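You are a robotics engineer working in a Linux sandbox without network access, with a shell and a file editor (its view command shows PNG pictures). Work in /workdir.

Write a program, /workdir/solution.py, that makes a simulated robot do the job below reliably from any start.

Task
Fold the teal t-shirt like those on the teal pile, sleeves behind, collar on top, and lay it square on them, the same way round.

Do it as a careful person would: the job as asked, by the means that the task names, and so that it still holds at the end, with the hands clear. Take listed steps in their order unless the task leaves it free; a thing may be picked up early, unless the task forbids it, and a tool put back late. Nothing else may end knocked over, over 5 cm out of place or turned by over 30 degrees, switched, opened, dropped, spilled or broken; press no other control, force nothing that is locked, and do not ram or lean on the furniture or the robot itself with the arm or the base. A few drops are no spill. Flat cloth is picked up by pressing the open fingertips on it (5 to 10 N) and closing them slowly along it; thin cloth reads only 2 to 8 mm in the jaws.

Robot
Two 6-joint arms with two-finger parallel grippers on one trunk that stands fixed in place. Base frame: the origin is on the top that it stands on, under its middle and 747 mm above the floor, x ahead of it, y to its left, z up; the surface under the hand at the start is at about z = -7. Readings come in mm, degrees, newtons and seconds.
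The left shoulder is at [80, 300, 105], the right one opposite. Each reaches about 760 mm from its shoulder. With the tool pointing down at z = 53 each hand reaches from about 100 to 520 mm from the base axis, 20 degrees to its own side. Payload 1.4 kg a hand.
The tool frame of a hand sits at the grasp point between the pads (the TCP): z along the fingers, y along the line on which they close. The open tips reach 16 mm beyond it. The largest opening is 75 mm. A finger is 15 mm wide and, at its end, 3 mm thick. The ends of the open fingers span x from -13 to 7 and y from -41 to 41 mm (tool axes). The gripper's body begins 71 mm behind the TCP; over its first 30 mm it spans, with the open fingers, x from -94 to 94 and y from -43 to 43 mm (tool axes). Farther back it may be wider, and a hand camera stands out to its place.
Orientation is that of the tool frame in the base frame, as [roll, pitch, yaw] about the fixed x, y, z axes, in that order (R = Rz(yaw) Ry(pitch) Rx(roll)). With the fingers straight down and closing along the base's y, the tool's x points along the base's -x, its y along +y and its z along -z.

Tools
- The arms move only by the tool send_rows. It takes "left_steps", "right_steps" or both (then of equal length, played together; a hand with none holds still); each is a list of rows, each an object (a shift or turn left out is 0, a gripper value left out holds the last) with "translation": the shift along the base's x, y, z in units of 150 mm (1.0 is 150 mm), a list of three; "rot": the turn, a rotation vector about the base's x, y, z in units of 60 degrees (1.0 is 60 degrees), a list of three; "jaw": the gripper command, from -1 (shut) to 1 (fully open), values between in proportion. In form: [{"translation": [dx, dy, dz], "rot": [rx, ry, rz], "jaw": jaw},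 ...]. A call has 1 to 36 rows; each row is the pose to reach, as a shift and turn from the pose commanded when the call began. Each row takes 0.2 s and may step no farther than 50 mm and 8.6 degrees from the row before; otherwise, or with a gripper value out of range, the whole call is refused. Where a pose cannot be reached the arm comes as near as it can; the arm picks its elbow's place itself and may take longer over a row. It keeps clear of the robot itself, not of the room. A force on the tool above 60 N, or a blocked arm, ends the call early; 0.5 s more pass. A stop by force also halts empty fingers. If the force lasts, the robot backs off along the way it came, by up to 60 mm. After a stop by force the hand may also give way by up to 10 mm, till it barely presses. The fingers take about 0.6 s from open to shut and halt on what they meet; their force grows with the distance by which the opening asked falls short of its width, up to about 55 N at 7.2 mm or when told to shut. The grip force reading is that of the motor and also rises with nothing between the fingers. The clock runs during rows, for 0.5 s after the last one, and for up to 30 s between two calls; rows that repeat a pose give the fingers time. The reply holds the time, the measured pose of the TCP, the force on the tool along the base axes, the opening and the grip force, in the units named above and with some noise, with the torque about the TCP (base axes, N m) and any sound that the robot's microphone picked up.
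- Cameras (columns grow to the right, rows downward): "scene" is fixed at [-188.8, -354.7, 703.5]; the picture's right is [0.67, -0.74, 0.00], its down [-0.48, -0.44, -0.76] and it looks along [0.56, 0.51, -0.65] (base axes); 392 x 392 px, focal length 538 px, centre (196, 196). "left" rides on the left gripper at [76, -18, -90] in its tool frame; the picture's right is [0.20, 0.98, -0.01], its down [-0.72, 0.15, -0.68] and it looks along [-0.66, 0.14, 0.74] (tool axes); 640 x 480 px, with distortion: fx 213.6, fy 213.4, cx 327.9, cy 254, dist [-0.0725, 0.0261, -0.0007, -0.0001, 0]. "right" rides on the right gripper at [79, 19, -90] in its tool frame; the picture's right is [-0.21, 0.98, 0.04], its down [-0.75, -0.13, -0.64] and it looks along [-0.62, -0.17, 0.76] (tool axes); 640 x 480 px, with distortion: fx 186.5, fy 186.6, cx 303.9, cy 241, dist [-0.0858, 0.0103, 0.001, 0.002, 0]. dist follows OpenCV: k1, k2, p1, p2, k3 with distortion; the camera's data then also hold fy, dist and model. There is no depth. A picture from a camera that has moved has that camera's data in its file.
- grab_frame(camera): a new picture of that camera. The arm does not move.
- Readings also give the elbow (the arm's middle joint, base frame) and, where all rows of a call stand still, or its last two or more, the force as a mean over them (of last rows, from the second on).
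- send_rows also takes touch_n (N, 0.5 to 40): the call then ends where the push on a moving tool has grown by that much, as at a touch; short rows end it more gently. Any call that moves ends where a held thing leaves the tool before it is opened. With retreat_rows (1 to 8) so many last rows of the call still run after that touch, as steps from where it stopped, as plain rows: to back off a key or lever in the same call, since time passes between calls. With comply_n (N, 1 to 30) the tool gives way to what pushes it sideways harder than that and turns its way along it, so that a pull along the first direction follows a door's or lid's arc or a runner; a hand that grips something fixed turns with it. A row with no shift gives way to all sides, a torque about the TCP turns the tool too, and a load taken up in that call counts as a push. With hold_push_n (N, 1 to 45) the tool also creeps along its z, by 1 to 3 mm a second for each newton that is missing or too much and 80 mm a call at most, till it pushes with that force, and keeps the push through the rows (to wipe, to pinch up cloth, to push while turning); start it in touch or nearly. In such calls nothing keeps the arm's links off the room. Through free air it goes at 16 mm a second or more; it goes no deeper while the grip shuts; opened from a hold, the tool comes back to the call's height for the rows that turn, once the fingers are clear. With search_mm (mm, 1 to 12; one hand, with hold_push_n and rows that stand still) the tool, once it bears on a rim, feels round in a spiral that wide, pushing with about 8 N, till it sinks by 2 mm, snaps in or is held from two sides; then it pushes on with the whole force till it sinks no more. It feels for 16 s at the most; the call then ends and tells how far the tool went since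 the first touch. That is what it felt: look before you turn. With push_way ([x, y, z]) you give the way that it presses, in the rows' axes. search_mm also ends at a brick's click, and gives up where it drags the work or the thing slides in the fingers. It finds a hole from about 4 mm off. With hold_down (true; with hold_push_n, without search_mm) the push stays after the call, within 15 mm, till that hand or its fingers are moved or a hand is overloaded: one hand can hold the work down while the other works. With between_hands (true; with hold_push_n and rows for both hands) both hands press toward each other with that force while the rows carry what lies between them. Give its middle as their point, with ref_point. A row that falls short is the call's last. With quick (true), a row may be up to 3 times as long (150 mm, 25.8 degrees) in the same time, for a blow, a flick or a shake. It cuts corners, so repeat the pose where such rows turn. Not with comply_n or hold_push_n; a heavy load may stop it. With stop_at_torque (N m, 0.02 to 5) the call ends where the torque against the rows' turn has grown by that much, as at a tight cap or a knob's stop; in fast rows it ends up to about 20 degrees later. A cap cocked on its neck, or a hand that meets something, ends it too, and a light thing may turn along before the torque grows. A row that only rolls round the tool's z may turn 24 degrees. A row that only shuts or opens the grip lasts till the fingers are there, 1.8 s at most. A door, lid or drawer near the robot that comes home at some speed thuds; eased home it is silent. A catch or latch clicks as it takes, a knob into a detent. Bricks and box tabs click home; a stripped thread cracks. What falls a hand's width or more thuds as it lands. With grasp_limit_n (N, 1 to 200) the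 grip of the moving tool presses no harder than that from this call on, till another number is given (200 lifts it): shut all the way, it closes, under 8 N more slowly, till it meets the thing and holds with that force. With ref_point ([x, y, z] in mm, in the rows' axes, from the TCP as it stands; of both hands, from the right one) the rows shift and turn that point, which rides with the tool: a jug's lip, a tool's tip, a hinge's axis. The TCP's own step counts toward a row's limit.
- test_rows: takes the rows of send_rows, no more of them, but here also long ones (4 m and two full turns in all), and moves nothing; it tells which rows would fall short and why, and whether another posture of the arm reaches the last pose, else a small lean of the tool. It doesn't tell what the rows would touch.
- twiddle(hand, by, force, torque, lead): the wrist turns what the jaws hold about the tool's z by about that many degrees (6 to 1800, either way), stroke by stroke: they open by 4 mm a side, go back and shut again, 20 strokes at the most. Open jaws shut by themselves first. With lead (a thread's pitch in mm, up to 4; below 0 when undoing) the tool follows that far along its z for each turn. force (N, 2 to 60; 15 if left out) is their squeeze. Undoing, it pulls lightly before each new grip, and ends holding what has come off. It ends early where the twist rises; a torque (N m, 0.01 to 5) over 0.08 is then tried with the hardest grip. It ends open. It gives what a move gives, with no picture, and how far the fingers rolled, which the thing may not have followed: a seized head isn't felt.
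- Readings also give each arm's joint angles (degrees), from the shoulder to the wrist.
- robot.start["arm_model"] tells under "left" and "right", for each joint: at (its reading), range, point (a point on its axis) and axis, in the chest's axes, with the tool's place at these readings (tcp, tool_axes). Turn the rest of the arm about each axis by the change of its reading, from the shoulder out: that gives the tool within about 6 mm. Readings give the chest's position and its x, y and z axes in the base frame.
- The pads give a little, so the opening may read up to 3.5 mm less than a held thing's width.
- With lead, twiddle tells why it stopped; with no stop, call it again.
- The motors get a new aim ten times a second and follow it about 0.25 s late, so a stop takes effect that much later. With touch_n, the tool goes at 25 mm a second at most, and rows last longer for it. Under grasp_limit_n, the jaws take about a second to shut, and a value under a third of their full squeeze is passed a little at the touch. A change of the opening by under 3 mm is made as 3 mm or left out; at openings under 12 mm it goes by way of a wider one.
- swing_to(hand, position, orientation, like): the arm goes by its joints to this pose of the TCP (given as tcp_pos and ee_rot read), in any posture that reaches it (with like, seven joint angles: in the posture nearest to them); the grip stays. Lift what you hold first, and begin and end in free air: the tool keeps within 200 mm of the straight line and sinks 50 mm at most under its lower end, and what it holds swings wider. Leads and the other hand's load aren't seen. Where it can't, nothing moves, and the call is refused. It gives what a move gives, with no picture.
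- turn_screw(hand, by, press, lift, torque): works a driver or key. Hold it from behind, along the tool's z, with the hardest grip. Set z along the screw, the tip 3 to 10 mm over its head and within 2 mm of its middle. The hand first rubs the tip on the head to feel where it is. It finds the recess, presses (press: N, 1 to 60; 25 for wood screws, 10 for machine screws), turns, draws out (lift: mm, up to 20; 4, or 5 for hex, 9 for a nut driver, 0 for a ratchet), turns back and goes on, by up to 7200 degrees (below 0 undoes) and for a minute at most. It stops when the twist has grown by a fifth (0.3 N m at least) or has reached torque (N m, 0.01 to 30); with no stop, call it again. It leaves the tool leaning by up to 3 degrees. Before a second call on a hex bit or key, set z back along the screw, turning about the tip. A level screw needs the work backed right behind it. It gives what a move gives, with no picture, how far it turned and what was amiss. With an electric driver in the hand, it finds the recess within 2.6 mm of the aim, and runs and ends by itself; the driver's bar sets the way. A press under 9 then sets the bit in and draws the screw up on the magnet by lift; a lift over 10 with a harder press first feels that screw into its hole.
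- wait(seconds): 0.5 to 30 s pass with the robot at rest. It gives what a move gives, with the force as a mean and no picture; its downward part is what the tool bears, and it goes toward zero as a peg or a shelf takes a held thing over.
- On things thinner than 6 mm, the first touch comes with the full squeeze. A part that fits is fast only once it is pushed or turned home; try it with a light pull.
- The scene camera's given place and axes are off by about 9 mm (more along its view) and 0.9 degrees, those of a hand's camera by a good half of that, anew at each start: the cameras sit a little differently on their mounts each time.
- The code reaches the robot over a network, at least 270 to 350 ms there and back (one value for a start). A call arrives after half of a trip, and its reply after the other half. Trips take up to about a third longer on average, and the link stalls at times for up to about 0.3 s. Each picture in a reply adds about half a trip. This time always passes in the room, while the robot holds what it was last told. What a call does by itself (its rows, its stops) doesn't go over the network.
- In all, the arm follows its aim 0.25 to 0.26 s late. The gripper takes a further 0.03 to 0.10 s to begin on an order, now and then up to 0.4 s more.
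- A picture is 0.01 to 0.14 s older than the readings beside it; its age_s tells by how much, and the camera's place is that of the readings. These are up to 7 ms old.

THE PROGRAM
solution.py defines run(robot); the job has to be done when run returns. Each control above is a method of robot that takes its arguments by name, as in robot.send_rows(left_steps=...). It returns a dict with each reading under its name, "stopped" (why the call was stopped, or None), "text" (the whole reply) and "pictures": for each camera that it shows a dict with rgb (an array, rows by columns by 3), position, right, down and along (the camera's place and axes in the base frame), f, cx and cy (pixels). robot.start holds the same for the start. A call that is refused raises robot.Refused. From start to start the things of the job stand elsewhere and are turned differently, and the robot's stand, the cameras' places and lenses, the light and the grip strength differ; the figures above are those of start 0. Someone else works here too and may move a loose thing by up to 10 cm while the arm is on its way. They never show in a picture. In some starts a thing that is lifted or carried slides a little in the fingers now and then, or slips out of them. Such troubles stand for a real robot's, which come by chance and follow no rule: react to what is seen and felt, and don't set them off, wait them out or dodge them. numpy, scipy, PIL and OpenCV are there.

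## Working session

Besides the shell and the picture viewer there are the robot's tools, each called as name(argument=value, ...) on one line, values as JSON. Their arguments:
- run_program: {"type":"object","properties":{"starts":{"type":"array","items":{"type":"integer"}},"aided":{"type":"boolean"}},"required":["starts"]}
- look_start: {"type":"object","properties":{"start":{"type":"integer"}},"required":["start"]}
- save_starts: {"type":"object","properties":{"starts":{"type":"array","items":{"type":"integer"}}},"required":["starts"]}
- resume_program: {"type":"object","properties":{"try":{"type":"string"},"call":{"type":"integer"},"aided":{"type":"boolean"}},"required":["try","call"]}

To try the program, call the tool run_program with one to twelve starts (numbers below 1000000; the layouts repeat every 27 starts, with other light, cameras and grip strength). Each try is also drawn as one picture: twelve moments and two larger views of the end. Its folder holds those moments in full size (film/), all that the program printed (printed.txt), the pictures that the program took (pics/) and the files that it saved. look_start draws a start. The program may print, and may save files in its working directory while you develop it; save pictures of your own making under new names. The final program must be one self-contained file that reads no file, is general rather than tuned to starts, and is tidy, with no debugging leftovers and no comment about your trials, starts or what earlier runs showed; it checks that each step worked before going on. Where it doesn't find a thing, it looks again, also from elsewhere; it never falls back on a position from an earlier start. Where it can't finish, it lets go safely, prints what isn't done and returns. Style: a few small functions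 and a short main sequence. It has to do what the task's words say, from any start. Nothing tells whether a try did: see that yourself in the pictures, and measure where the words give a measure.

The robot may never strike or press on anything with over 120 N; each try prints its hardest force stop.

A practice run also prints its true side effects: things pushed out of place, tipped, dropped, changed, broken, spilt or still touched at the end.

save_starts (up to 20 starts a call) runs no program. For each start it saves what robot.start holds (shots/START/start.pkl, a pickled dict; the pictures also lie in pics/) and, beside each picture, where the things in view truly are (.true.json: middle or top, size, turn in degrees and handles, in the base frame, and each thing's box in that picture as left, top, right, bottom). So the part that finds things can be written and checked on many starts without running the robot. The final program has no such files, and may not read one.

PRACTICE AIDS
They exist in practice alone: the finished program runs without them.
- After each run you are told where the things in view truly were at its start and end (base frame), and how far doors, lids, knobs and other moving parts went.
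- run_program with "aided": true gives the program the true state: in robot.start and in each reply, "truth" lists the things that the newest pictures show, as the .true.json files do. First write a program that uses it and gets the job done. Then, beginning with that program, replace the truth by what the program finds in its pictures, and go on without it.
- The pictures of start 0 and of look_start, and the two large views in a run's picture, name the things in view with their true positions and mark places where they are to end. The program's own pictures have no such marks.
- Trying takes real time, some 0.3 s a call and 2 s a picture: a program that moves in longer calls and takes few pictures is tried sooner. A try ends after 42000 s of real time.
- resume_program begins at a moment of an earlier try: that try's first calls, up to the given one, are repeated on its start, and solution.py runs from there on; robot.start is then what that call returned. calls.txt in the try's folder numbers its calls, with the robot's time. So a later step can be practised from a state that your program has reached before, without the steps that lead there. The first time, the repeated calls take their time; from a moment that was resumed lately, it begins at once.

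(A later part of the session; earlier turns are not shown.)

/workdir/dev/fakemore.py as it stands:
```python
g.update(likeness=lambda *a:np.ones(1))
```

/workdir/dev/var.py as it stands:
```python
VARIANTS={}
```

```bash
cd /workdir/dev && cat mk.sh fk.sh && wc -l a1.py a2.py a3.py dbg.py key.py var.py guard.py fake.py fakemore.py && cat a1.py
```

```text
#!/bin/bash
cd /workdir/dev; cat a1.py a2.py a3.py dbg.py key.py var.py guard.py > ../solution.py
#!/bin/bash
cd /workdir/dev; ./mk.sh; export OMP_NUM_THREADS=1 OPENBLAS_NUM_THREADS=1; A=("$@"); n=$(( (${#A[@]}+1)/2 ))
python3 fake.py ${A[@]:0:$n} > /tmp/a 2>&1 & python3 fake.py ${A[@]:$n} > /tmp/b 2>&1; wait; cat /tmp/a /tmp/b
  278 a1.py
  283 a2.py
  281 a3.py
   48 dbg.py
    4 key.py
    1 var.py
    7 guard.py
   47 fake.py
    1 fakemore.py
  950 total
"""Fold the teal t-shirt like those on the pile and lay it square on them (mm, degrees, newtons)."""
import re
from collections import namedtuple
from itertools import islice, product

import cv2
import numpy as np
from scipy import ndimage
from scipy.optimize import least_squares, minimize
from scipy.spatial.transform import Rotation

# ---------------------------------------------------------------- the arms

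HANDS = ('left', 'right')
SIDE = {'left': 1, 'right': -1}
UP = np.array([0.0, 0.0, 1.0])
TIP = 14.0                                                  # from the TCP to where the fingers touch
LOWEST = np.tile([-143, -82, 38, -82, 20, -112], 2)         # joint ranges, less a margin
HIGHEST = np.tile([168, 112, 156, 82, 160, 112], 2)
PLAY = np.tile([0.3, 0.85, 1.0, 1.0, 1.05, 1.15], 2)        # how far friction holds each joint back
GAIN = np.tile([80, 80, 80, 10, 10, 10.0], 2)               # joint stiffness, N m a radian
LINKS = [(2, [20, 0, 105]), (1, [0, 0, 264]), (1, [-60, 0, 245]),       # each joint's axis and the link after it
         (1, [0, 0, 73.9]), (0, [0, 0, 0]), (2, [44, 0, 166.3])]
HULL = [(1, [0, 0, 20], [10, 0, 232], 46), (2, [-46, -30, 23], [-46, 30, 23], 57),      # link, from, to, radius
        (2, [-55, 0, 24], [-64, 0, 253], 42), (3, [19, 0, -7], [-58, 0, 69], 42),
        (5, [0, 0, 0], [-20, 0, 100], 37), (5, [34, 0, 52], [130, 17, 66], 18), (5, [29, 0, 98], [30, 0, 160], 35)]
RADII = np.repeat([radius for *_, radius in HULL], 5)
STAND = np.vstack([np.linspace(a, b, 8) for a, b in [                   # balls round the mast and the arms' feet
    ([-25, 0, 0, 78], [-20, 0, 130, 32]), ([-20, 0, 130, 28], [-100, 0, 480, 40]),
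    ([65, 210, 20, 35], [65, 390, 20, 35]), ([65, -210, 20, 35], [65, -390, 20, 35]),
    ([60, 300, 0, 50], [75, 290, 110, 55]), ([60, -300, 0, 50], [75, -290, 110, 55])]])
HOME = np.array([-25, 10, 97, 80, 33, 58.0])                # out of the way, camera looking down
# A point so far ahead on the tool's axis, the line along which the jaws close, and the tool's tilt about that line.
Goal = namedtuple('Goal', 'place line tilt ahead', defaults=[0, TIP])


class Trouble(Exception):
    """A step did not work."""


def unit(v):
    return v / np.linalg.norm(v, axis=-1, keepdims=True)


def heading(degrees, rise=0):
    a, b = np.radians([degrees, rise])
    return np.array([np.cos(a) * np.cos(b), np.sin(a) * np.cos(b), np.sin(b)])


def bearing(way):
    return np.degrees(np.arctan2(way[1], way[0]))


def wrapped(degrees):
    return (degrees + 180) % 360 - 180


def turned(vectors):
    return Rotation.from_rotvec(vectors, degrees=True).as_matrix()


def foot(hand):
    return np.array([60.0, 300.0 * SIDE[hand], 0.0])


def joints(hands):
    return np.repeat([hand in hands for hand in HANDS], 6)


def lifted(goals, mm):
    return {hand: goal._replace(place=goal.place + mm * UP) for hand, goal in goals.items()}


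def apart(a, b):
    return np.sqrt(abs((a * a).sum(-1)[..., None] + (b * b).sum(-1)[..., None, :] - 2 * a @ np.swapaxes(b, -1, -2)))


def crowding(balls):
    """By how much each ball is too near the other arm, the robot's stand, its own upper arm or the table."""
    room = [(apart(balls['left'], balls['right']) - RADII).min(-1) - RADII]
    for b in balls.values():
        room += [(apart(b[:, 5:], STAND[:, :3]) - STAND[:, 3]).min(-1) - RADII[5:],
                 apart(b[:, 25:], b[:, :5]).min(-1) - RADII[0] - RADII[25:], b[:, :30, 2] - RADII[:30] + 25]
    return np.maximum(35 - np.hstack(room), 0)


class Model:
    """The arms' geometry. Each has errors: of its six joints, its foot's place, its camera's place and turn."""

    def __init__(self, errors=np.zeros((2, 15)), pile=np.zeros((1, 3))):
        self.errors, self.pile = dict(zip(HANDS, errors)), pile

    def minding(self, pile):
        return Model(self.errors.values(), np.array([pile.at(*spot) for spot in product((30, 105, 180), (-60, 0, 60))]))

    def chain(self, hand, Q):
        """A hand's TCP and tool axes, and the balls that wrap its arm, at a posture or at rows of postures."""
        s, error = -SIDE[hand], self.errors[hand]
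        angles = (Q[..., joints([hand])] + error[:6] - [0, 0, 0, 0, 90, 0]) * [s, 1, 1, 1, s, s]
        place, axes, links = foot(hand) + error[6:9], np.eye(3), []
        for (axis, link), angle in zip(LINKS, np.moveaxis(angles, -1, 0)):
            axes = axes @ turned(np.multiply.outer(angle, np.eye(3)[axis]))
            links.append((place[..., None, :], np.swapaxes(axes * [1, s, 1], -1, -2)))
            place = place + axes @ link
        balls = [links[k][0] + np.linspace(a, b, 5) @ links[k][1] for k, a, b, _ in HULL]
        return place, axes, np.concatenate(balls, -2)

    def tip(self, hand, Q):
        tcp, axes, _ = self.chain(hand, Q)
        return tcp + TIP * axes[..., 2]

    def misfit(self, Q, goals, before):
        """Residuals of rows of both arms' joint angles; how the jaws slant counts most near the table."""
        parts, balls = [0.01 * (Q - before), 2 * (Q - np.clip(Q, LOWEST, HIGHEST))], {}
        ends = [goal.place for goal in goals.values()]
        cloth = np.vstack([np.linspace(ends[0], ends[-1], 6) - drop * UP for drop in (0, 50, 100, 150)])
        for hand in HANDS:
            tcp, axes, balls[hand] = self.chain(hand, Q)
            if hand in goals:
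                place, line, tilt, ahead = goals[hand]
                across, firm = unit(np.cross(line, UP)), 9 if ahead == TIP else 3
                slant = axes[:, 2:, 1] * np.sign(axes[0, :, 1] @ line + 1e-9) - line[2]
                parts += [tcp + ahead * axes[:, :, 2] - place, 4 * (axes[:, :, 2] - np.cross(line, across) - tilt * across),
                          firm * np.arctan(3 * (across @ axes[:, :, 1:] - [0, tilt])), np.interp(place[2] + ahead, (85, 165), (40, 2)) * slant]
                parts.append(0.3 * np.maximum(RADII[10:30] + 55 - apart(balls[hand][:, 10:30], cloth).min(-1), 0))
                parts.append(0.3 * np.maximum(RADII[10:30] + 60 - apart(balls[hand][:, 10:30], self.pile).min(-1), 0))
        return np.hstack(parts + [0.3 * crowding(balls)])

    def posture(self, goals, before, rounds=12):
        """Joint angles of both arms, near those before, that meet the goals best, and their cost."""
        free = np.eye(12)[joints(goals)]
        Q = before
        for _ in range(rounds):
            r = self.misfit(np.vstack([Q, Q + 0.05 * free]), goals, before)
            J = (r[1:] - r[0]) / 0.05
            steps = [np.linalg.solve(J @ J.T + damp * np.eye(len(J)), -J @ r[0]) for damp in (0.003, 0.03, 0.3, 3, 30)]
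            trials = Q + np.vstack(steps + [0.3 * steps[0], 0.3 * steps[2], 0 * steps[0]]) @ free
            costs = (self.misfit(trials, goals, before) ** 2).sum(1)
            Q = trials[costs.argmin()]
            if costs[-1] - costs.min() < 0.02:
                break
        return Q, costs.min()

    def best_posture(self, stations):
        """The posture at the first of the stations from which the arms get through all of them best, and the cost."""
        options = []
        for rolls in product(*[rolls_for(hand, goal) for hand, goal in stations[0].items()]):
            way = [self.posture(stations[0], first_guess(stations[0], rolls), 60)]
            for goals in stations[1:]:
                way.append(self.posture(goals, way[-1][0], 30))
            options.append((way[0][0], sum(cost for _, cost in way)))
        return min(options, key=lambda option: option[1])


def rolls_for(hand, goal):
    """The wrist rolls that about give the goal's line."""
    roll = SIDE[hand] * (bearing(goal.line) - bearing(goal.place - foot(hand)) - 90) % 180
    return [0.8 * option for option in (roll, roll - 180) if abs(option) < 150]


def first_guess(goals, rolls):
    guess = {hand: HOME for hand in HANDS}
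    for (hand, goal), roll in zip(goals.items(), rolls):
        way = goal.place - foot(hand)
        far = np.hypot(*way[:2]) / 500
        guess[hand] = [-SIDE[hand] * bearing(way), 70 * far - 30, 150 - 80 * far, 55, 90, roll]
    return np.hstack([guess[hand] for hand in HANDS])


def strides(a, b, mm, degrees):
    """Into how many rows the way between two postures has to be cut."""
    need = 1
    for hand in HANDS:
        tcp, axes, _ = Model().chain(hand, np.linspace(a, b, 7))
        turns = Rotation.from_matrix(axes[1:] @ axes[:-1].transpose(0, 2, 1)).magnitude()
        need = max(need, 6 * np.linalg.norm(np.diff(tcp, axis=0), axis=1).max() / mm,
                   6 * np.degrees(turns.max()) / degrees)
    return int(np.ceil(need))


def as_steps(start, rows):
    """The arguments of send_rows for rows of twelve joint angles and two openings, short of half a turn."""
    steps, count = {}, len(rows)
    for hand, openings in zip(HANDS, rows[:, 12:].T):
        tcp, axes, _ = Model().chain(hand, np.vstack([start, rows[:, :12]]))
        turns = Rotation.from_matrix(axes[1:] @ axes[0].T).as_rotvec(degrees=True)
        count = min(count, np.cumprod(np.linalg.norm(turns, axis=1) < 165).sum())
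        steps[hand] = [{'translation': shift.tolist(), 'rot': turn.tolist(), 'jaw': min(jaw / 37.5 - 1, 1)}
                       for shift, turn, jaw in zip((tcp[1:] - tcp[0]) / 150, turns / 60, openings.tolist())]
    return {hand + '_steps': steps[hand][:count] for hand in HANDS}


class Arms:
    """Queues joint paths for both arms and plays them, making up for friction and sag."""

    def __init__(self, robot):
        self.robot, self.reading, self.model, self.queue = robot, robot.start, Model(), []
        self.jaws = {hand: self.gap(hand) for hand in HANDS}
        self.push = dict.fromkeys(HANDS, 0)
        self.aim, self.sent, self.slack = self.angles(), self.angles(), np.zeros(12)

    def angles(self):
        return np.hstack([np.delete(self.reading[hand + '_joint angles'], 2) for hand in HANDS])

    def gap(self, hand):
        return self.reading[hand + '_finger_gap']

    def lean(self):
        """The joint offsets that make the fingertips press down as hard as asked."""
        probes = self.aim + np.vstack([np.zeros(12), 0.1 * np.eye(12)])
        work = sum(self.model.tip(hand, probes)[:, 2] * newtons for hand, newtons in self.push.items()) / 1000
        return -np.degrees((work[1:] - work[0]) / np.radians(0.1) / GAIN)

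    def step(self, Q, pace=40):
        for aim in np.linspace(self.aim, Q, strides(self.aim, Q, pace, 7) + 1)[1:]:
            self.slack = np.clip(self.slack + np.clip(2 * (aim - self.aim), -1, 1), -PLAY, PLAY)
            self.aim = aim
            order = np.clip(aim + self.slack + self.lean(), LOWEST - 2.5, HIGHEST + 2.5)
            self.queue.append(np.r_[order, [self.jaws[hand] for hand in HANDS]])

    def grip(self, hands, opening):
        self.jaws.update(dict.fromkeys(hands, opening))
        self.step(self.aim)

    def press(self, hands, newtons):
        self.push.update(dict.fromkeys(hands, newtons))
        self.step(self.aim)

    def ease(self):
        self.push = dict.fromkeys(HANDS, 0)

    def travel(self, Q):
        """To a posture through free air: straight, arm after arm or with the arms swung apart, as is safest."""
        def risk(stops):
            way = np.vstack([np.linspace(a, b, 20)[1:] for a, b in zip([self.aim] + stops, stops)])
            balls = {hand: self.model.chain(hand, way)[2] for hand in HANDS}
            lowest = min(self.model.tip(hand, way)[:, 2].min() for hand in HANDS)
            return crowding(balls).max(0).sum() + 3 * max(95 - lowest, 0) + 3 * len(stops)

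        swing = np.tile([25, 0, 0, 0, 0, 0], 2)
        routes = [[Q], [self.aim - swing, Q - swing, Q]] + [[np.where(joints([hand]), Q, self.aim), Q] for hand in HANDS]
        for stop in min(routes, key=risk):
            self.step(stop)

    def follow(self, stations, pace=25):
        """The fingertips go straight from station to station, so many mm a row."""
        here = {hand: Goal(self.model.tip(hand, self.aim), self.model.chain(hand, self.aim)[1][:, 1]) for hand in HANDS}
        for goals in stations:
            count = int(max(np.linalg.norm(goals[hand].place - here[hand].place) for hand in goals) / pace) + 1
            for t in np.arange(1, count + 1) / count:
                between = {hand: Goal((1 - t) * here[hand].place + t * place,
                                      unit((1 - t) * here[hand].line * np.sign(here[hand].line @ line) + t * line), tilt)
                           for hand, (place, line, tilt, _) in goals.items()}
                self.step(self.model.posture(between, self.aim)[0], 1.3 * pace)
            here = goals

    def go(self, rest=0):
        """Plays the queue, then so many rows at rest. A row that falls short is passed over."""
        orders, self.queue = self.queue + self.queue[-1:] * rest, []
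        while orders:
            cuts = [np.linspace(np.r_[a[:12], b[12:]], b, strides(a[:12], b[:12], 48, 8.3) + 1)[1:]
                    for a, b in zip([self.sent] + orders, orders)]
            rows = np.vstack(cuts)
            steps = as_steps(self.sent, rows[:36])
            self.reading, done = self.robot.send_rows(**steps), len(steps['left_steps'])
            self.sent = rows[done - 1, :12]
            if self.reading['stopped']:
                self.aim = self.sent = self.angles()
                raise Trouble('a move was stopped: ' + self.reading['stopped'])
            short = re.search(r'out of reach.*?row (\d+)', self.reading['text'])
            if short:
                self.sent, done = self.angles() + self.slack + self.lean(), max(int(short[1]), len(cuts[0]))
            orders = list(rows[done:])

    def settle(self, rest=1):
        """Comes to rest and takes what the arms then lack into account from here on."""
        self.go(rest)
        self.sent = self.angles() + self.slack
```

```bash
cd /workdir/dev && cat a2.py
```

```text
# ---------------------------------------------------------------- seeing

CUT = np.array([(0, 0), (-3, 35), (-14, 54), (-2, 69), (32, 158), (88, 253), (102, 262), (189, 204), (173, 167),
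                (435, 167)])                                # half a t-shirt: mm down from the neck, mm to the side
CUT = np.vstack([CUT, CUT[:0:-1] * [1, -1]])
STENCIL = cv2.fillPoly(np.zeros((1600, 1800), np.uint8), [(2 * CUT + [450, 800]).astype(np.int32)], 1)
BEYOND = (ndimage.distance_transform_edt(1 - STENCIL) - ndimage.distance_transform_edt(STENCIL)) / 2
ARM_DOUBT = np.tile([0.5, 0.6, 0.8, 3, 2, 3, 12, 8, 5, 4, 4, 4, 0.6, 0.6, 0.6], 2)
CELL = 8
FLOOR = np.stack(np.meshgrid(np.arange(-100, 1000, CELL), np.arange(-900, 900, CELL), [0], indexing='ij'), -1)[:, :, 0]
OVERVIEWS = [[HOME, [10, -20, 85, 80, 88, -10], [-40, -20, 85, 80, 90, 0]],
             [[40, -20, 85, 80, 90, 0], [0, 15, 60, 75, 90, 0], [-80, -20, 85, 80, 90, 0]]]
View = namedtuple('View', 'hand Q picture mount axes colours pallor rays')


class Piece(namedtuple('Piece', 'x y z angle size length width height')):
    """A shirt on the table: its neck, its way to the hem, its scale, and the box that it is folded into."""

    def at(self, down, side, up=0):
        return np.array(self[:3]) + down * heading(self.angle) + side * heading(self.angle + 90) + up * UP

    def own(self, points):
        return (points - self[:3]) @ heading(self.angle), (points - self[:3]) @ heading(self.angle + 90)

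    def middle(self):
        return self.at(self.length / 2, 0)

    def moved(self, middle, angle):
        x, y, _ = middle - self.length / 2 * heading(angle)
        return self._replace(x=x, y=y, angle=angle)

    def offset(self, other):
        """How far its middle lies from the other's, and by how much it is turned against it."""
        return np.linalg.norm(self.middle() - other.middle()), abs(wrapped(self.angle - other.angle))

    def outline(self):
        down, side = np.clip(self.size * CUT, [-50, -self.width / 2], [self.length, self.width / 2]).T
        return self.at(down[:, None], side[:, None])

    def beyond(self, points):
        """How far points lie outside the outline."""
        down, side = self.own(points)
        cut = ndimage.map_coordinates(BEYOND, [2 * side / self.size + 800, 2 * down / self.size + 450],
                                      order=1, mode='nearest')
        hem = 2 * self.length + 0.4 * self.height - 435 * self.size
        flap = np.maximum(hem - down, abs(side) - 167 * self.size)
        return np.max([np.minimum(cut, flap), down - self.length, abs(side) - self.width / 2], 0)

    def missed(self, eyes, rays):
        """How far lines of sight pass outside the piece."""
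        return np.min([self.beyond(landing(eyes, rays, self.z + part * self.height)) for part in (0.1, 0.5, 0.9)], 0)


def landing(eyes, rays, z):
    return eyes + rays * ((z - eyes[:, 2]) / np.minimum(rays[:, 2], -1e-3))[:, None]


def outlines(mask):
    found, _ = cv2.findContours(mask.astype(np.uint8), cv2.RETR_EXTERNAL, cv2.CHAIN_APPROX_NONE)
    return [outline[:, 0] for outline in found if len(outline) > 60]


def colours_of(rgb):
    """1 where a picture shows teal cloth, -1 where it shows something else that is light, 0 where it is dark."""
    r, g, b = cv2.split(cv2.GaussianBlur(rgb.astype(np.float32), (0, 0), 0.8))
    teal = (np.minimum(g, 1.2 * b) - r > 0.16 * (g + r + 12)) & (b < 1.6 * g)
    return cv2.fillPoly(-(r > 95).astype(np.float32), outlines(teal), 1)


def sample(image, pixels):
    return ndimage.map_coordinates(image, [pixels[..., 1], pixels[..., 0]], np.float32, order=1)


def rim_pixels(rgb, colours):
    """Where teal borders on something light, to a fraction of a pixel."""
    teal = colours > 0
    pixels = np.vstack([outline[::6] for outline in outlines(teal)] + [np.zeros((1, 2))])
    slopes = np.gradient(cv2.GaussianBlur(teal.astype(np.float32), (0, 0), 2))
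    out = -unit(np.stack([sample(slope, pixels) for slope in slopes[::-1]], 1) + 1e-9)
    red = sample(rgb[..., 0], pixels[:, None] + out[:, None] * np.linspace(-4, 4, 17)[:, None])
    inner, outer = red[:, :2].mean(1, keepdims=True), red[:, -2:].mean(1, keepdims=True)
    shift = np.clip((outer - red) / np.maximum(outer - inner, 1), 0, 1).sum(1, keepdims=True) / 2 - 4.25
    light = outer[:, 0] > 0.85 * sample(rgb[..., 1], pixels - 4 * out)
    return (pixels + shift * out)[light & (pixels > 4).all(1) & (pixels < np.array(teal.shape[::-1]) - 5).all(1)]


def lens(picture):
    f = picture['f']
    matrix = [[f, 0, picture['cx'] - 0.5], [0, picture.get('fy', f), picture['cy'] - 0.5], [0, 0, 1]]
    return np.array(matrix, float), np.array(picture.get('dist', np.zeros(5)), float)


def view_of(hand, Q, picture):
    """A picture with its camera's place and axes and its rays along the teal rims, all in the tool's frame."""
    tcp, tool, _ = Model().chain(hand, Q)
    left, _, right = np.linalg.svd(np.array([picture['right'], picture['down'], picture['along']]).T)
    axes, colours = tool.T @ left @ right, colours_of(picture['rgb'])
    pixels = np.vstack([[0, 0], rim_pixels(picture['rgb'], colours)])
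    flat = cv2.undistortPointsIter(pixels[:, None], *lens(picture), None, None, (3, 60, 1e-6))[1:, 0]
    rays = np.c_[flat, np.ones(len(flat))] @ axes.T
    pallor = (colours != 0) * (picture['rgb'][..., 0] + 1.0) / (picture['rgb'][..., 1] + 1.0)
    return View(hand, Q, picture, tool.T @ (picture['position'] - tcp), axes, colours, pallor, rays)


def cameras(model, views):
    """For each view, the camera's true place and the turn from the tool's frame, as given, to the base's."""
    places, turns = np.zeros((len(views), 3)), np.zeros((len(views), 3, 3))
    for hand, error in model.errors.items():
        mine = [view.hand == hand for view in views]
        tcp, tool, _ = model.chain(hand, np.array([view.Q for view in views]))
        places[mine] = (tcp + np.einsum('nij,nj->ni', tool, [view.mount + error[9:12] for view in views]))[mine]
        turns[mine] = tool[mine] @ turned(error[12:])
    return places, turns


def sight_lines(model, views):
    places, turns = cameras(model, views)
    return (np.repeat(places, [len(view.rays) for view in views], 0),
            np.vstack([view.rays @ turn.T for view, turn in zip(views, turns)]))


def seen_at(model, views, images, points, steep=0.03):
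    """What the views' images show at these points, the steepest view counting most; 0 is no vote."""
    values, weights = [], []
    for view, image, place, turn in zip(views, images, *cameras(model, views)):
        rays = unit(points - place).reshape(-1, 3)
        ahead = rays @ turn @ view.axes
        values.append(sample(image, cv2.projectPoints(ahead, np.zeros(3), np.zeros(3), *lens(view.picture))[0][:, 0]))
        weights.append((ahead[:, 2] > 0.45) * (values[-1] != 0) * abs(rays[:, 2]) ** 3)
    mean = np.sum(np.multiply(values, weights), 0) / (np.sum(weights, 0) + steep)
    return mean.reshape(points.shape[:2]).astype(np.float32)


def top_view(model, views, z):
    return seen_at(model, views, [view.colours for view in views], FLOOR + z * UP)


def chest(model, views, piece, margin=0):
    """A top view of the print on a piece's chest, 4 mm a cell; what isn't seen counts as plain cloth."""
    cells = np.mgrid[30 - margin:191 + margin:4, -72 - margin:73 + margin:4][..., None]
    seen = seen_at(model, views, [view.pallor for view in views], piece.at(*cells, 0.85 * piece.height), 1e-6)
    seen[seen == 0] = np.median(np.append(seen[seen > 0], 0))
    return cv2.GaussianBlur(seen, (0, 0), 1.5)


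def likeness(model, views, piece, pattern, margin=0):
    """How well the chest shows the pattern, up to 1, for each shift within the margin."""
    return cv2.matchTemplate(chest(model, views, piece, margin), pattern, cv2.TM_CCOEFF_NORMED)


def match(model, views, piece, pattern, turns):
    """The piece where its chest shows the pattern best, within a hand's length and these turns, and how well."""
    options = []
    for turn in turns:
        guess = piece.moved(piece.middle(), wrapped(piece.angle + turn))
        _, best, _, (side, down) = cv2.minMaxLoc(likeness(model, views, guess, pattern, 120))
        options.append((best, guess.moved(guess.at(guess.length / 2 + 4 * down - 120, 4 * side - 120), guess.angle)))

    def nudged(by):
        return Piece(*(max(options)[1] + by @ np.eye(8)[[0, 1, 3, 7]]))

    def unlike(by):
        return (by[3] / 150) ** 2 - likeness(model, views, nudged(by), pattern).max()

    result = minimize(unlike, np.zeros(4), method='Nelder-Mead', options={'initial_simplex': 4 * np.eye(5, 4), 'xatol': 0.1})
    return nudged(result.x), -result.fun


def search(colours, piece):
    """The piece where it covers most teal and least else in a top view, and how much of it is teal there."""
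    cells = FLOOR[:91, :91] - FLOOR[45, 45]
    options = []
    for angle in range(-180, 180, 5):
        shape = (piece.moved(np.zeros(3), angle).beyond(cells) < 0).astype(np.float32)
        cover = cv2.filter2D(colours, -1, shape / shape.sum(), borderType=cv2.BORDER_CONSTANT)
        options.append((piece.moved(FLOOR.reshape(-1, 3)[cover.argmax()], angle), cover.max()))
    return max(options, key=lambda option: option[1])


def rims_of(model, views, piece, others=(), within=60):
    """The views with only those rays that can belong to the piece."""
    kept = []
    for view in views:
        eyes, rays = sight_lines(model, [view])
        off = piece.missed(eyes, rays)
        near = (abs(off) < within) & (unit(rays)[:, 2] < -0.5)
        kept.append(view._replace(rays=view.rays[np.all([near] + [off < o.missed(eyes, rays) for o in others], 0)]))
    return kept


def blur(eyes, rays):
    """About how many millimetres of the table half a pixel covers."""
    return np.maximum(eyes[:, 2] / np.minimum(unit(rays)[:, 2], -1e-3) ** 2 / 500, 0.6)


def fit(model, views, piece, doubt, arm_doubt=()):
    """Fits the piece to the rims, and the arms' errors too if these are in doubt. Gives model and piece."""
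    free, known = np.flatnonzero(doubt), sight_lines(model, views)
    weights = 1 / blur(*known)

    def unpack(x):
        guess = Model((x[len(free):] * arm_doubt).reshape(2, -1)) if len(arm_doubt) else model
        return guess, Piece(*(piece + x[:len(free)] @ np.diag(doubt)[free]))

    def residuals(x, noise):
        guess, shape = unpack(x)
        off = shape.missed(*(known if guess is model else sight_lines(guess, views))) * weights - 1
        return np.r_[0.25 * noise * np.sign(off) * np.sqrt(np.log1p((off / noise) ** 2)), x]

    x = np.zeros(len(free) + len(arm_doubt))
    for noise in (20, 6, 2):
        x = least_squares(residuals, x, args=(noise,), max_nfev=15).x
    return unpack(x)


def glance(arms):
    return [view_of(hand, arms.angles(), arms.robot.grab_frame(camera=hand)['pictures'][hand]) for hand in HANDS]


def look(arms, postures):
    """Both hands' views from each of the postures."""
    views = []
    arms.jaws = dict.fromkeys(HANDS, 75)
    for Q in postures:
        arms.travel(Q)
        arms.settle(2)
        views += glance(arms)
    return views


def viewpoints(model, targets, slants):
    """Postures in which the hands point at their targets from well above, with these rolls and leans."""
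    for roll, lean in slants:
        goals = {hand: Goal(target, heading(bearing(target - foot(hand)) + SIDE[hand] * (90 + roll), lean), 0, 240)
                 for hand, target in targets.items()}
        yield model.posture(goals, first_guess(goals, [roll, roll]), 60)[0]


def spot_things(model, views, z):
    """Roughly where the open shirt and the pile lie, or None if one of them isn't seen."""
    shirt, seen = search(top_view(model, views, z), Piece(0, 0, z, 0, 1, 435, 600, 2))
    rest = np.where(shirt.beyond(FLOOR) < 10, -1, top_view(model, views, z + 25))
    pile, also_seen = search(rest, Piece(0, 0, z, 0, 1, 212, 184, 36))
    return (shirt, pile) if seen > 0.3 and also_seen > -0.25 else None


def survey(arms):
    """Finds the open shirt and the pile, and from the shirt's outline the errors of the arms' readings."""
    views = []
    for postures in OVERVIEWS:
        views += look(arms, np.tile(postures, 2))
        if things := spot_things(Model(), views, 0):
            break
    else:
        raise Trouble('the open t-shirt and the pile were not found')
    shirt, pile = things
    ends = sorted([pile.middle(), shirt.middle()], key=lambda place: -place[1])
    views += look(arms, viewpoints(Model(), dict(zip(HANDS, ends)), [(90, 0), (0, 25), (0, -25), (-90, 0)]))
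    sides = {hand: shirt.at(shirt.length / 2, SIDE[hand] * 150) for hand in HANDS}
    views += look(arms, viewpoints(Model(), sides, [(-90, 0), (0, 30), (90, 0)]))
    for within in (70, 20):
        arms.model, shirt = fit(arms.model, rims_of(arms.model, views, shirt, [pile], within),
                                shirt._replace(z=0, size=1, length=500), Piece(50, 50, 10, 10, 0.01, 0, 0, 0), ARM_DOUBT)
    shirt = shirt._replace(length=435 * shirt.size)
    pile = (spot_things(arms.model, views, shirt.z) or things)[1]._replace(z=shirt.z, size=shirt.size)
    pattern = chest(arms.model, views, shirt)
    pile, sure = match(arms.model, views, pile, pattern, range(0, 360, 10))
    return shirt, pile if sure > 0.8 else find_again(arms, pile, pattern), pattern


def find_again(arms, piece, pattern):
    """Looks at a piece that lies about where it is thought to, from more sides if need be; gives it as it does lie."""
    hands = [hand for hand in HANDS if SIDE[hand] * piece.middle()[1] > -230]
    targets = {hand: piece.middle() + [0, 85 * SIDE[hand] * (len(hands) - 1), 0] for hand in hands}
    views = []
    for slants, turn in (([(-80, 0), (0, 0), (80, 0)], 50), ([(40, 25), (0, -25), (-40, 25)], 180)):
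        views += look(arms, viewpoints(arms.model, targets, slants))
        found, sure = match(arms.model, views, piece, pattern, range(-turn, turn + 1, 10))
        if sure > 0.72:
            return found
    raise Trouble('a t-shirt that should lie smooth, with its print on top, was not found')
```

```bash
cd /workdir/dev && cat a3.py
```

```text
# ---------------------------------------------------------------- the ways of the hands
# A way is a list of legs, a leg a list of stations, and a station holds a goal for each hand that takes part.

PINCH = 48                                                  # cloth gathered by the fingers for the side fold
V = dict(uc=36, uf=22, t2=0, longer=2, F2=10, least=3.9, dc=13, df=21, drag=25)


def by_waist(shirt, down, up, taut=8):
    """Goals for hands that hold the shirt's two sides, so far down from its neck and up from the table."""
    return {hand: Goal(shirt.at(down, side * (140 * shirt.size + taut), up), heading(shirt.angle), 0.2 * side)
            for hand, side in SIDE.items()}


def by_ridge(piece, side, out, up, lean=0, skew=0):
    """Goals for hands that hold both ends of a side fold, so far out from the piece's middle line and up."""
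    ends = [(V['uc'] - V['t2'] * (up > 0), out, -0.3), (piece.length - V['uf'] + V['t2'] * (up > 0), out + skew, 0.22)][::-side]
    return {hand: Goal(piece.at(down, side * out, up), heading(piece.angle - side * 90, lean), side * tilt)
            for hand, (down, out, tilt) in zip(HANDS, ends)}


def tilted(*legs):
    """The way with each hand tilted away from its arm's foot all along, if it has to reach far at the start."""
    tilts = {}
    for hand, (place, line, tilt, _) in legs[0][0].items():
        out = place - foot(hand)
        tilts[hand] = np.interp(np.hypot(*out[:2]), (470, 640), (tilt, 0.72 * np.sign(np.cross(line, UP) @ out)))
    return [[{hand: goals[hand]._replace(tilt=tilts[hand]) for hand in HANDS} for goals in leg] for leg in legs]


def halving(shirt, half):
    """The way of the half fold: pinch the waist, lift, drape with the hem half underneath, leave."""
    fold = half.length - 3
    drape = [(217 + V['drag'], 205), (146 + 0.8 * V['drag'], 160), (78 + V['drag'] / 2, 100), (42 + V['drag'] / 4, 50), (22, 16)]
    return tilted([by_waist(shirt, fold, 0, 0)],
                  [by_waist(shirt, fold - 5, 35, 4), by_waist(shirt, fold - 60, 240), by_waist(half, fold - 225 - V['drag'], 240)],
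                  [by_waist(half, fold - back, up) for back, up in drape] + [by_waist(half, fold - 17, 9, 4)],
                  [by_waist(half, fold + 10, 22, 4), by_waist(half, fold + 14, 110, 4)])


def laying(half, pile, side):
    """The way of the side folds: pinch one, lift, lay the other flap on the pile, come back over it, leave."""
    top = Piece(*pile.at(3, 6, pile.height), *pile[3:])._replace(length=half.length)
    edge, skew = pile.width / 2, V['df'] - V['dc']
    grasp, flap = edge - PINCH / 2 - 3, 167 * half.size - edge - 10
    hang, end = grasp + 167 * half.size, grasp + V['dc'] - 5
    over = [(flap - edge + 12, hang + 12, 45), (-edge - 28, hang - flap - 25, 50)]
    back = [(-40, 100, 45), (end - 42, 52, 35), (end - 12, 28, 35, skew), (end, 15, 35, skew)]
    away = [(end + 32, 32, 35, skew), (end + 45, 95, 35, skew)]
    return tilted([by_ridge(half, side, edge, 0)],
                  [by_ridge(half, side, edge - 6, 35), by_ridge(half, side, 20, 170, 15), by_ridge(top, side, 70, 310, 45)],
                  *[[by_ridge(top, side, *spot) for spot in leg] for leg in (over[:1], over[1:], back[:2], back[2:], away)])


def drawing(pile, near, across):
    """The way of the left hand that slides the pile by its top; the cloth lags behind the fingers."""
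    shift, turn = near.middle() - pile.middle(), 1.1 * (near.angle - pile.angle)
    start, shift = pile.middle() + pile.height * UP, shift + 18 * heading(bearing(shift))
    legs = [[{'left': Goal(start + part * shift, heading(pile.angle + part * turn + across))}] for part in np.linspace(0, 1, 5)]
    return legs + [[lifted(legs[-1][0], 80)]]


def pushing(stack, home):
    """The way of the left hand that pushes the pile's lowest shirt along an arc, by a corner if the arc is tight."""
    distance, turn = stack.offset(home)[0], wrapped(home.angle - stack.angle)
    chord = np.clip(abs(turn) / 0.8, distance + 3, distance + 20)
    turn = np.clip(turn, -0.8 * chord, 0.8 * chord)
    course = bearing(home.middle() - stack.middle()) - 0.57 * turn
    behind = course + 180 + 30 * turn / chord
    if abs(turn) > 0.4 * chord:
        behind += 45 - (behind - stack.angle) % 90

    def station(part, clear, up=0):
        tips = []
        for way in (behind - 19, behind + 19):
            radius = np.linalg.norm(2 * heading(way - stack.angle)[:2] / [stack.length, stack.width], 6) ** -1
            tips.append((radius + clear) * heading(way + 0.95 * part * turn))
        gone = chord * part * np.sinc(part * turn / 360) / np.sinc(turn / 360) * heading(course + part * turn / 2)
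        return {'left': Goal(stack.middle() + gone + np.mean(tips, 0) + (8 + up) * UP, unit(tips[0] - tips[1]), 0.25)}

    arc = [station(part, -12) for part in np.linspace(0, 1, 7)]
    return [[station(0, 35)], arc[:1], arc[1:4], arc[4:], [station(1, 30), station(1, 40, 110)]]


def milestones(way):
    return [lifted(way[0][0], 95)] + 2 * way[0] + [leg[-1] for leg in way[1:-1]]


def effort(model, way):
    return model.best_posture(milestones(way))[1]


# ---------------------------------------------------------------- choosing where to work

def on_table(piece, shirt, pile):
    """Whether a piece stays on the part of the table that the shirt and the pile were seen to lie on."""
    known = np.vstack([shirt.outline(), pile.outline(), [shirt.at(*spot) for spot in product((50, 400), (-400, 400))]])
    table = cv2.convexHull(known[:, :2].astype(np.float32))
    return min(cv2.pointPolygonTest(table, point[:2].tolist(), True) for point in piece.outline()) > -25


def half_places(shirt, pile, near, side):
    """For each of several turns, the free place for the half-folded shirt that is most easily reached."""
    def strain(half):
        stations = [by_waist(half, half.length - back, 0) for back in (0, 250)] + 2 * [by_ridge(half, side, 90, 0)]
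        return sum((np.linalg.norm(goals[hand].place - foot(hand)) - 400) ** 4 for goals in stations for hand in HANDS)

    def free(half):
        swept = half.at(*np.mgrid[-45:101:70, -240:241:40].reshape(2, -1, 1))
        gaps = (min(other.beyond(half.outline()).min(), half.beyond(other.outline()).min()) for other in (pile, near))
        return (apart(swept, STAND[:, :3]) - STAND[:, 3]).min() > 20 and min(gaps) > 0 and on_table(half, shirt, pile)

    shape = shirt._replace(length=pile.length + V['longer'], height=10)
    for turn in range(0, 57, 14):
        places = [shape.moved([x, y, 0], side * turn) for x, y in product(range(300, 500, 15), range(-300, 0, 15))]
        yield from islice(filter(free, sorted(places, key=strain)), 1)


def plan(model, shirt, pile):
    """Where to lay the half-folded shirt, where both hands can reach the pile, and which side they take."""
    side, angle = (1, max(pile.angle, 80)) if pile.angle > -30 else (-1, min(pile.angle, -50))
    options = []
    for near in [pile.moved([x, y, 0], angle) for y, x in product((180, 140), (420, 395, 370))] + [pile]:
        if on_table(near, shirt, pile) and min(options, default=[np.inf])[0] > 150:
            options += [(effort(model.minding(pile), halving(shirt, half)) + (half.angle - shirt.angle) ** 2 / 50
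                         + effort(model.minding(near), laying(half, near, side)), half, near, side)
                        for half in half_places(shirt, pile, near, side)]
    if not options:
        raise Trouble('there is no room to fold the t-shirt')
    return min(options)[1:]


# ---------------------------------------------------------------- the job

def approach(arms, piece, pattern, way_for, opening):
    """Hovers at the start of the way for a piece, which is found anew if it has moved. Gives the way and the piece."""
    for attempt in range(4):
        way, arms.jaws = way_for(piece), dict.fromkeys(HANDS, opening)
        arms.travel(arms.model.best_posture(milestones(way))[0])
        arms.settle()
        if attempt and piece.offset(before)[0] < 12 or likeness(arms.model, glance(arms), piece, pattern).max() > 0.6:
            return way, piece
        before, piece = piece, find_again(arms, piece, pattern)._replace(height=piece.height)
    raise Trouble('the t-shirts keep being moved')


def lower(arms, goals, newtons):
    """Sets the fingertips down gently and presses."""
    for height, pace in ((35, 20), (16, 8)):
        arms.follow([lifted(goals, height)], pace)
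        arms.settle()
    arms.follow([lifted(goals, 3)], 6)
    for part in (0.25, 0.5, 0.75, 1):
        arms.press(goals, part * newtons)


def pinch(arms, goals, newtons, least):
    """Closes the fingertips slowly along the cloth; a hand that got too little spreads it and tries again."""
    hands, opening = HANDS, arms.jaws['left']
    lower(arms, goals, newtons)
    for more in (0, 2, 4):
        for jog, gap in enumerate(np.r_[np.linspace(opening, 13, opening // 8), 0]):
            arms.push.update(dict.fromkeys(hands, newtons + more + 0.5 * (1 - jog % 2)))
            arms.grip(hands, gap)
        arms.go(2)
        hands = [hand for hand, gap in zip(HANDS, least) if arms.gap(hand) < gap - more / 4]
        if not hands:
            return arms.ease()
    raise Trouble('the fingers did not get hold of the cloth')


def carry(arms, way, pace):
    """Takes the pinched cloth along the way, feeling that it is still held, and lets it go at the end."""
    for count, leg in enumerate(way[1:-1]):
        if min(map(arms.gap, HANDS)) < 0.9:
            raise Trouble('the t-shirt slipped out of the fingers')
        arms.follow(leg, pace if count else 22)
        arms.settle(1 if count else 3)
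    arms.grip(HANDS, 27)
    arms.follow(way[-1])
    arms.go()


def fold_in_half(arms, shirt, half, pattern):
    way, _ = approach(arms, shirt, pattern, lambda piece: halving(piece, half), 40)
    pinch(arms, way[0][0], 5, (2.3, 2.3))
    carry(arms, way, 20)
    return find_again(arms, half, pattern)


def draw_pile(arms, pile, near, pattern):
    """Slides the pile to where both hands reach it. Gives it as it then lies and as it lay."""
    def best_way(piece):
        return min((drawing(piece, near, across) for across in (0, 90)), key=lambda way: effort(arms.model, way))

    places = []
    while np.greater(pile.offset(near), (35, 18)).any():
        if len(places) == 3:
            raise Trouble('the pile could not be brought within reach')
        way, pile = approach(arms, pile, pattern, best_way, 75)
        places.append(pile)
        lower(arms, way[0][0], 8)
        arms.follow(sum(way[1:-1], []), 14)
        arms.go(1)
        arms.ease()
        arms.follow(way[-1])
        pile = find_again(arms, near, pattern)._replace(height=near.height)
    return pile, (places + [pile])[0]


def pat(arms, stack, side):
    """Presses the folds flat."""
    arms.grip(HANDS, 30)
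    for out in (20 - stack.width / 2, 0, stack.width / 2 - 24):
        goals = by_ridge(stack, side, out, stack.height)
        arms.follow([lifted(goals, 80)])
        arms.follow([lifted(goals, -12)], 14)
        arms.press(HANDS, 9)
        arms.go(1)
        arms.ease()
        arms.follow([lifted(goals, 80)])


def fold_onto_pile(arms, half, pile, side, pattern):
    way, half = approach(arms, half, pattern, lambda piece: laying(piece, pile, side), PINCH)
    pinch(arms, way[0][0], V['F2'], (V['least'], 3)[::-side])
    carry(arms, way, 15)
    stack = pile._replace(height=pile.height + 16, length=half.length)
    pat(arms, stack, side)
    return find_again(arms, stack, pattern)


def push_back(arms, stack, pile, home, pattern):
    """Pushes the pile, with the new shirt as it lies on it, back to its place."""
    home = stack.moved(home.at(*pile.own(stack.middle())), stack.angle + home.angle - pile.angle)
    for _ in range(4):
        if np.greater(stack.offset(home), (22, 14)).any():
            way = pushing(stack, home)
            arms.travel(arms.model.best_posture(milestones(way))[0])
            lower(arms, way[0][0], 0)
            arms.follow(sum(way[1:-1], []), 12)
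            arms.follow(way[-1])
            stack = find_again(arms, home, pattern)
    if np.greater(stack.offset(home), (45, 28)).any():
        raise Trouble('the pile is not back in its place')


def let_go(arms):
    """Sets down what the hands hold, opens them and takes them out of the way."""
    arms.ease()
    with suppress(Trouble, arms.robot.Refused):
        if min(arms.jaws.values()) == 0:
            tips = {hand: arms.model.tip(hand, arms.aim) for hand in HANDS}
            goals = {hand: Goal(np.minimum(tips[hand], [np.inf, np.inf, 80]), arms.model.chain(hand, arms.aim)[1][:, 1])
                     for hand in HANDS}
            arms.follow([goals], 12)
            arms.grip(HANDS, 40)
            arms.follow([lifted(goals, 90)])
        arms.travel(np.tile(HOME, 2))
        arms.go()


def run(robot):
    arms = Arms(robot)
    try:
        shirt, pile, pattern = survey(arms)
        model = arms.model
        half, near, side = plan(model, shirt, pile)
        arms.model = model.minding(pile)
        half = fold_in_half(arms, shirt, half, pattern)
        pile, home = draw_pile(arms, pile, near, pattern)
        arms.model = model.minding(pile)
        stack = fold_onto_pile(arms, half, pile, side, pattern)
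        arms.model = model
        push_back(arms, stack, pile, home, pattern)
        if np.greater(stack.offset(pile), (28, 12)).any():
            raise Trouble('the t-shirt is folded but does not lie square on the pile')
    except (Trouble, robot.Refused) as trouble:
        print('Not done:', trouble)
    let_go(arms)
```

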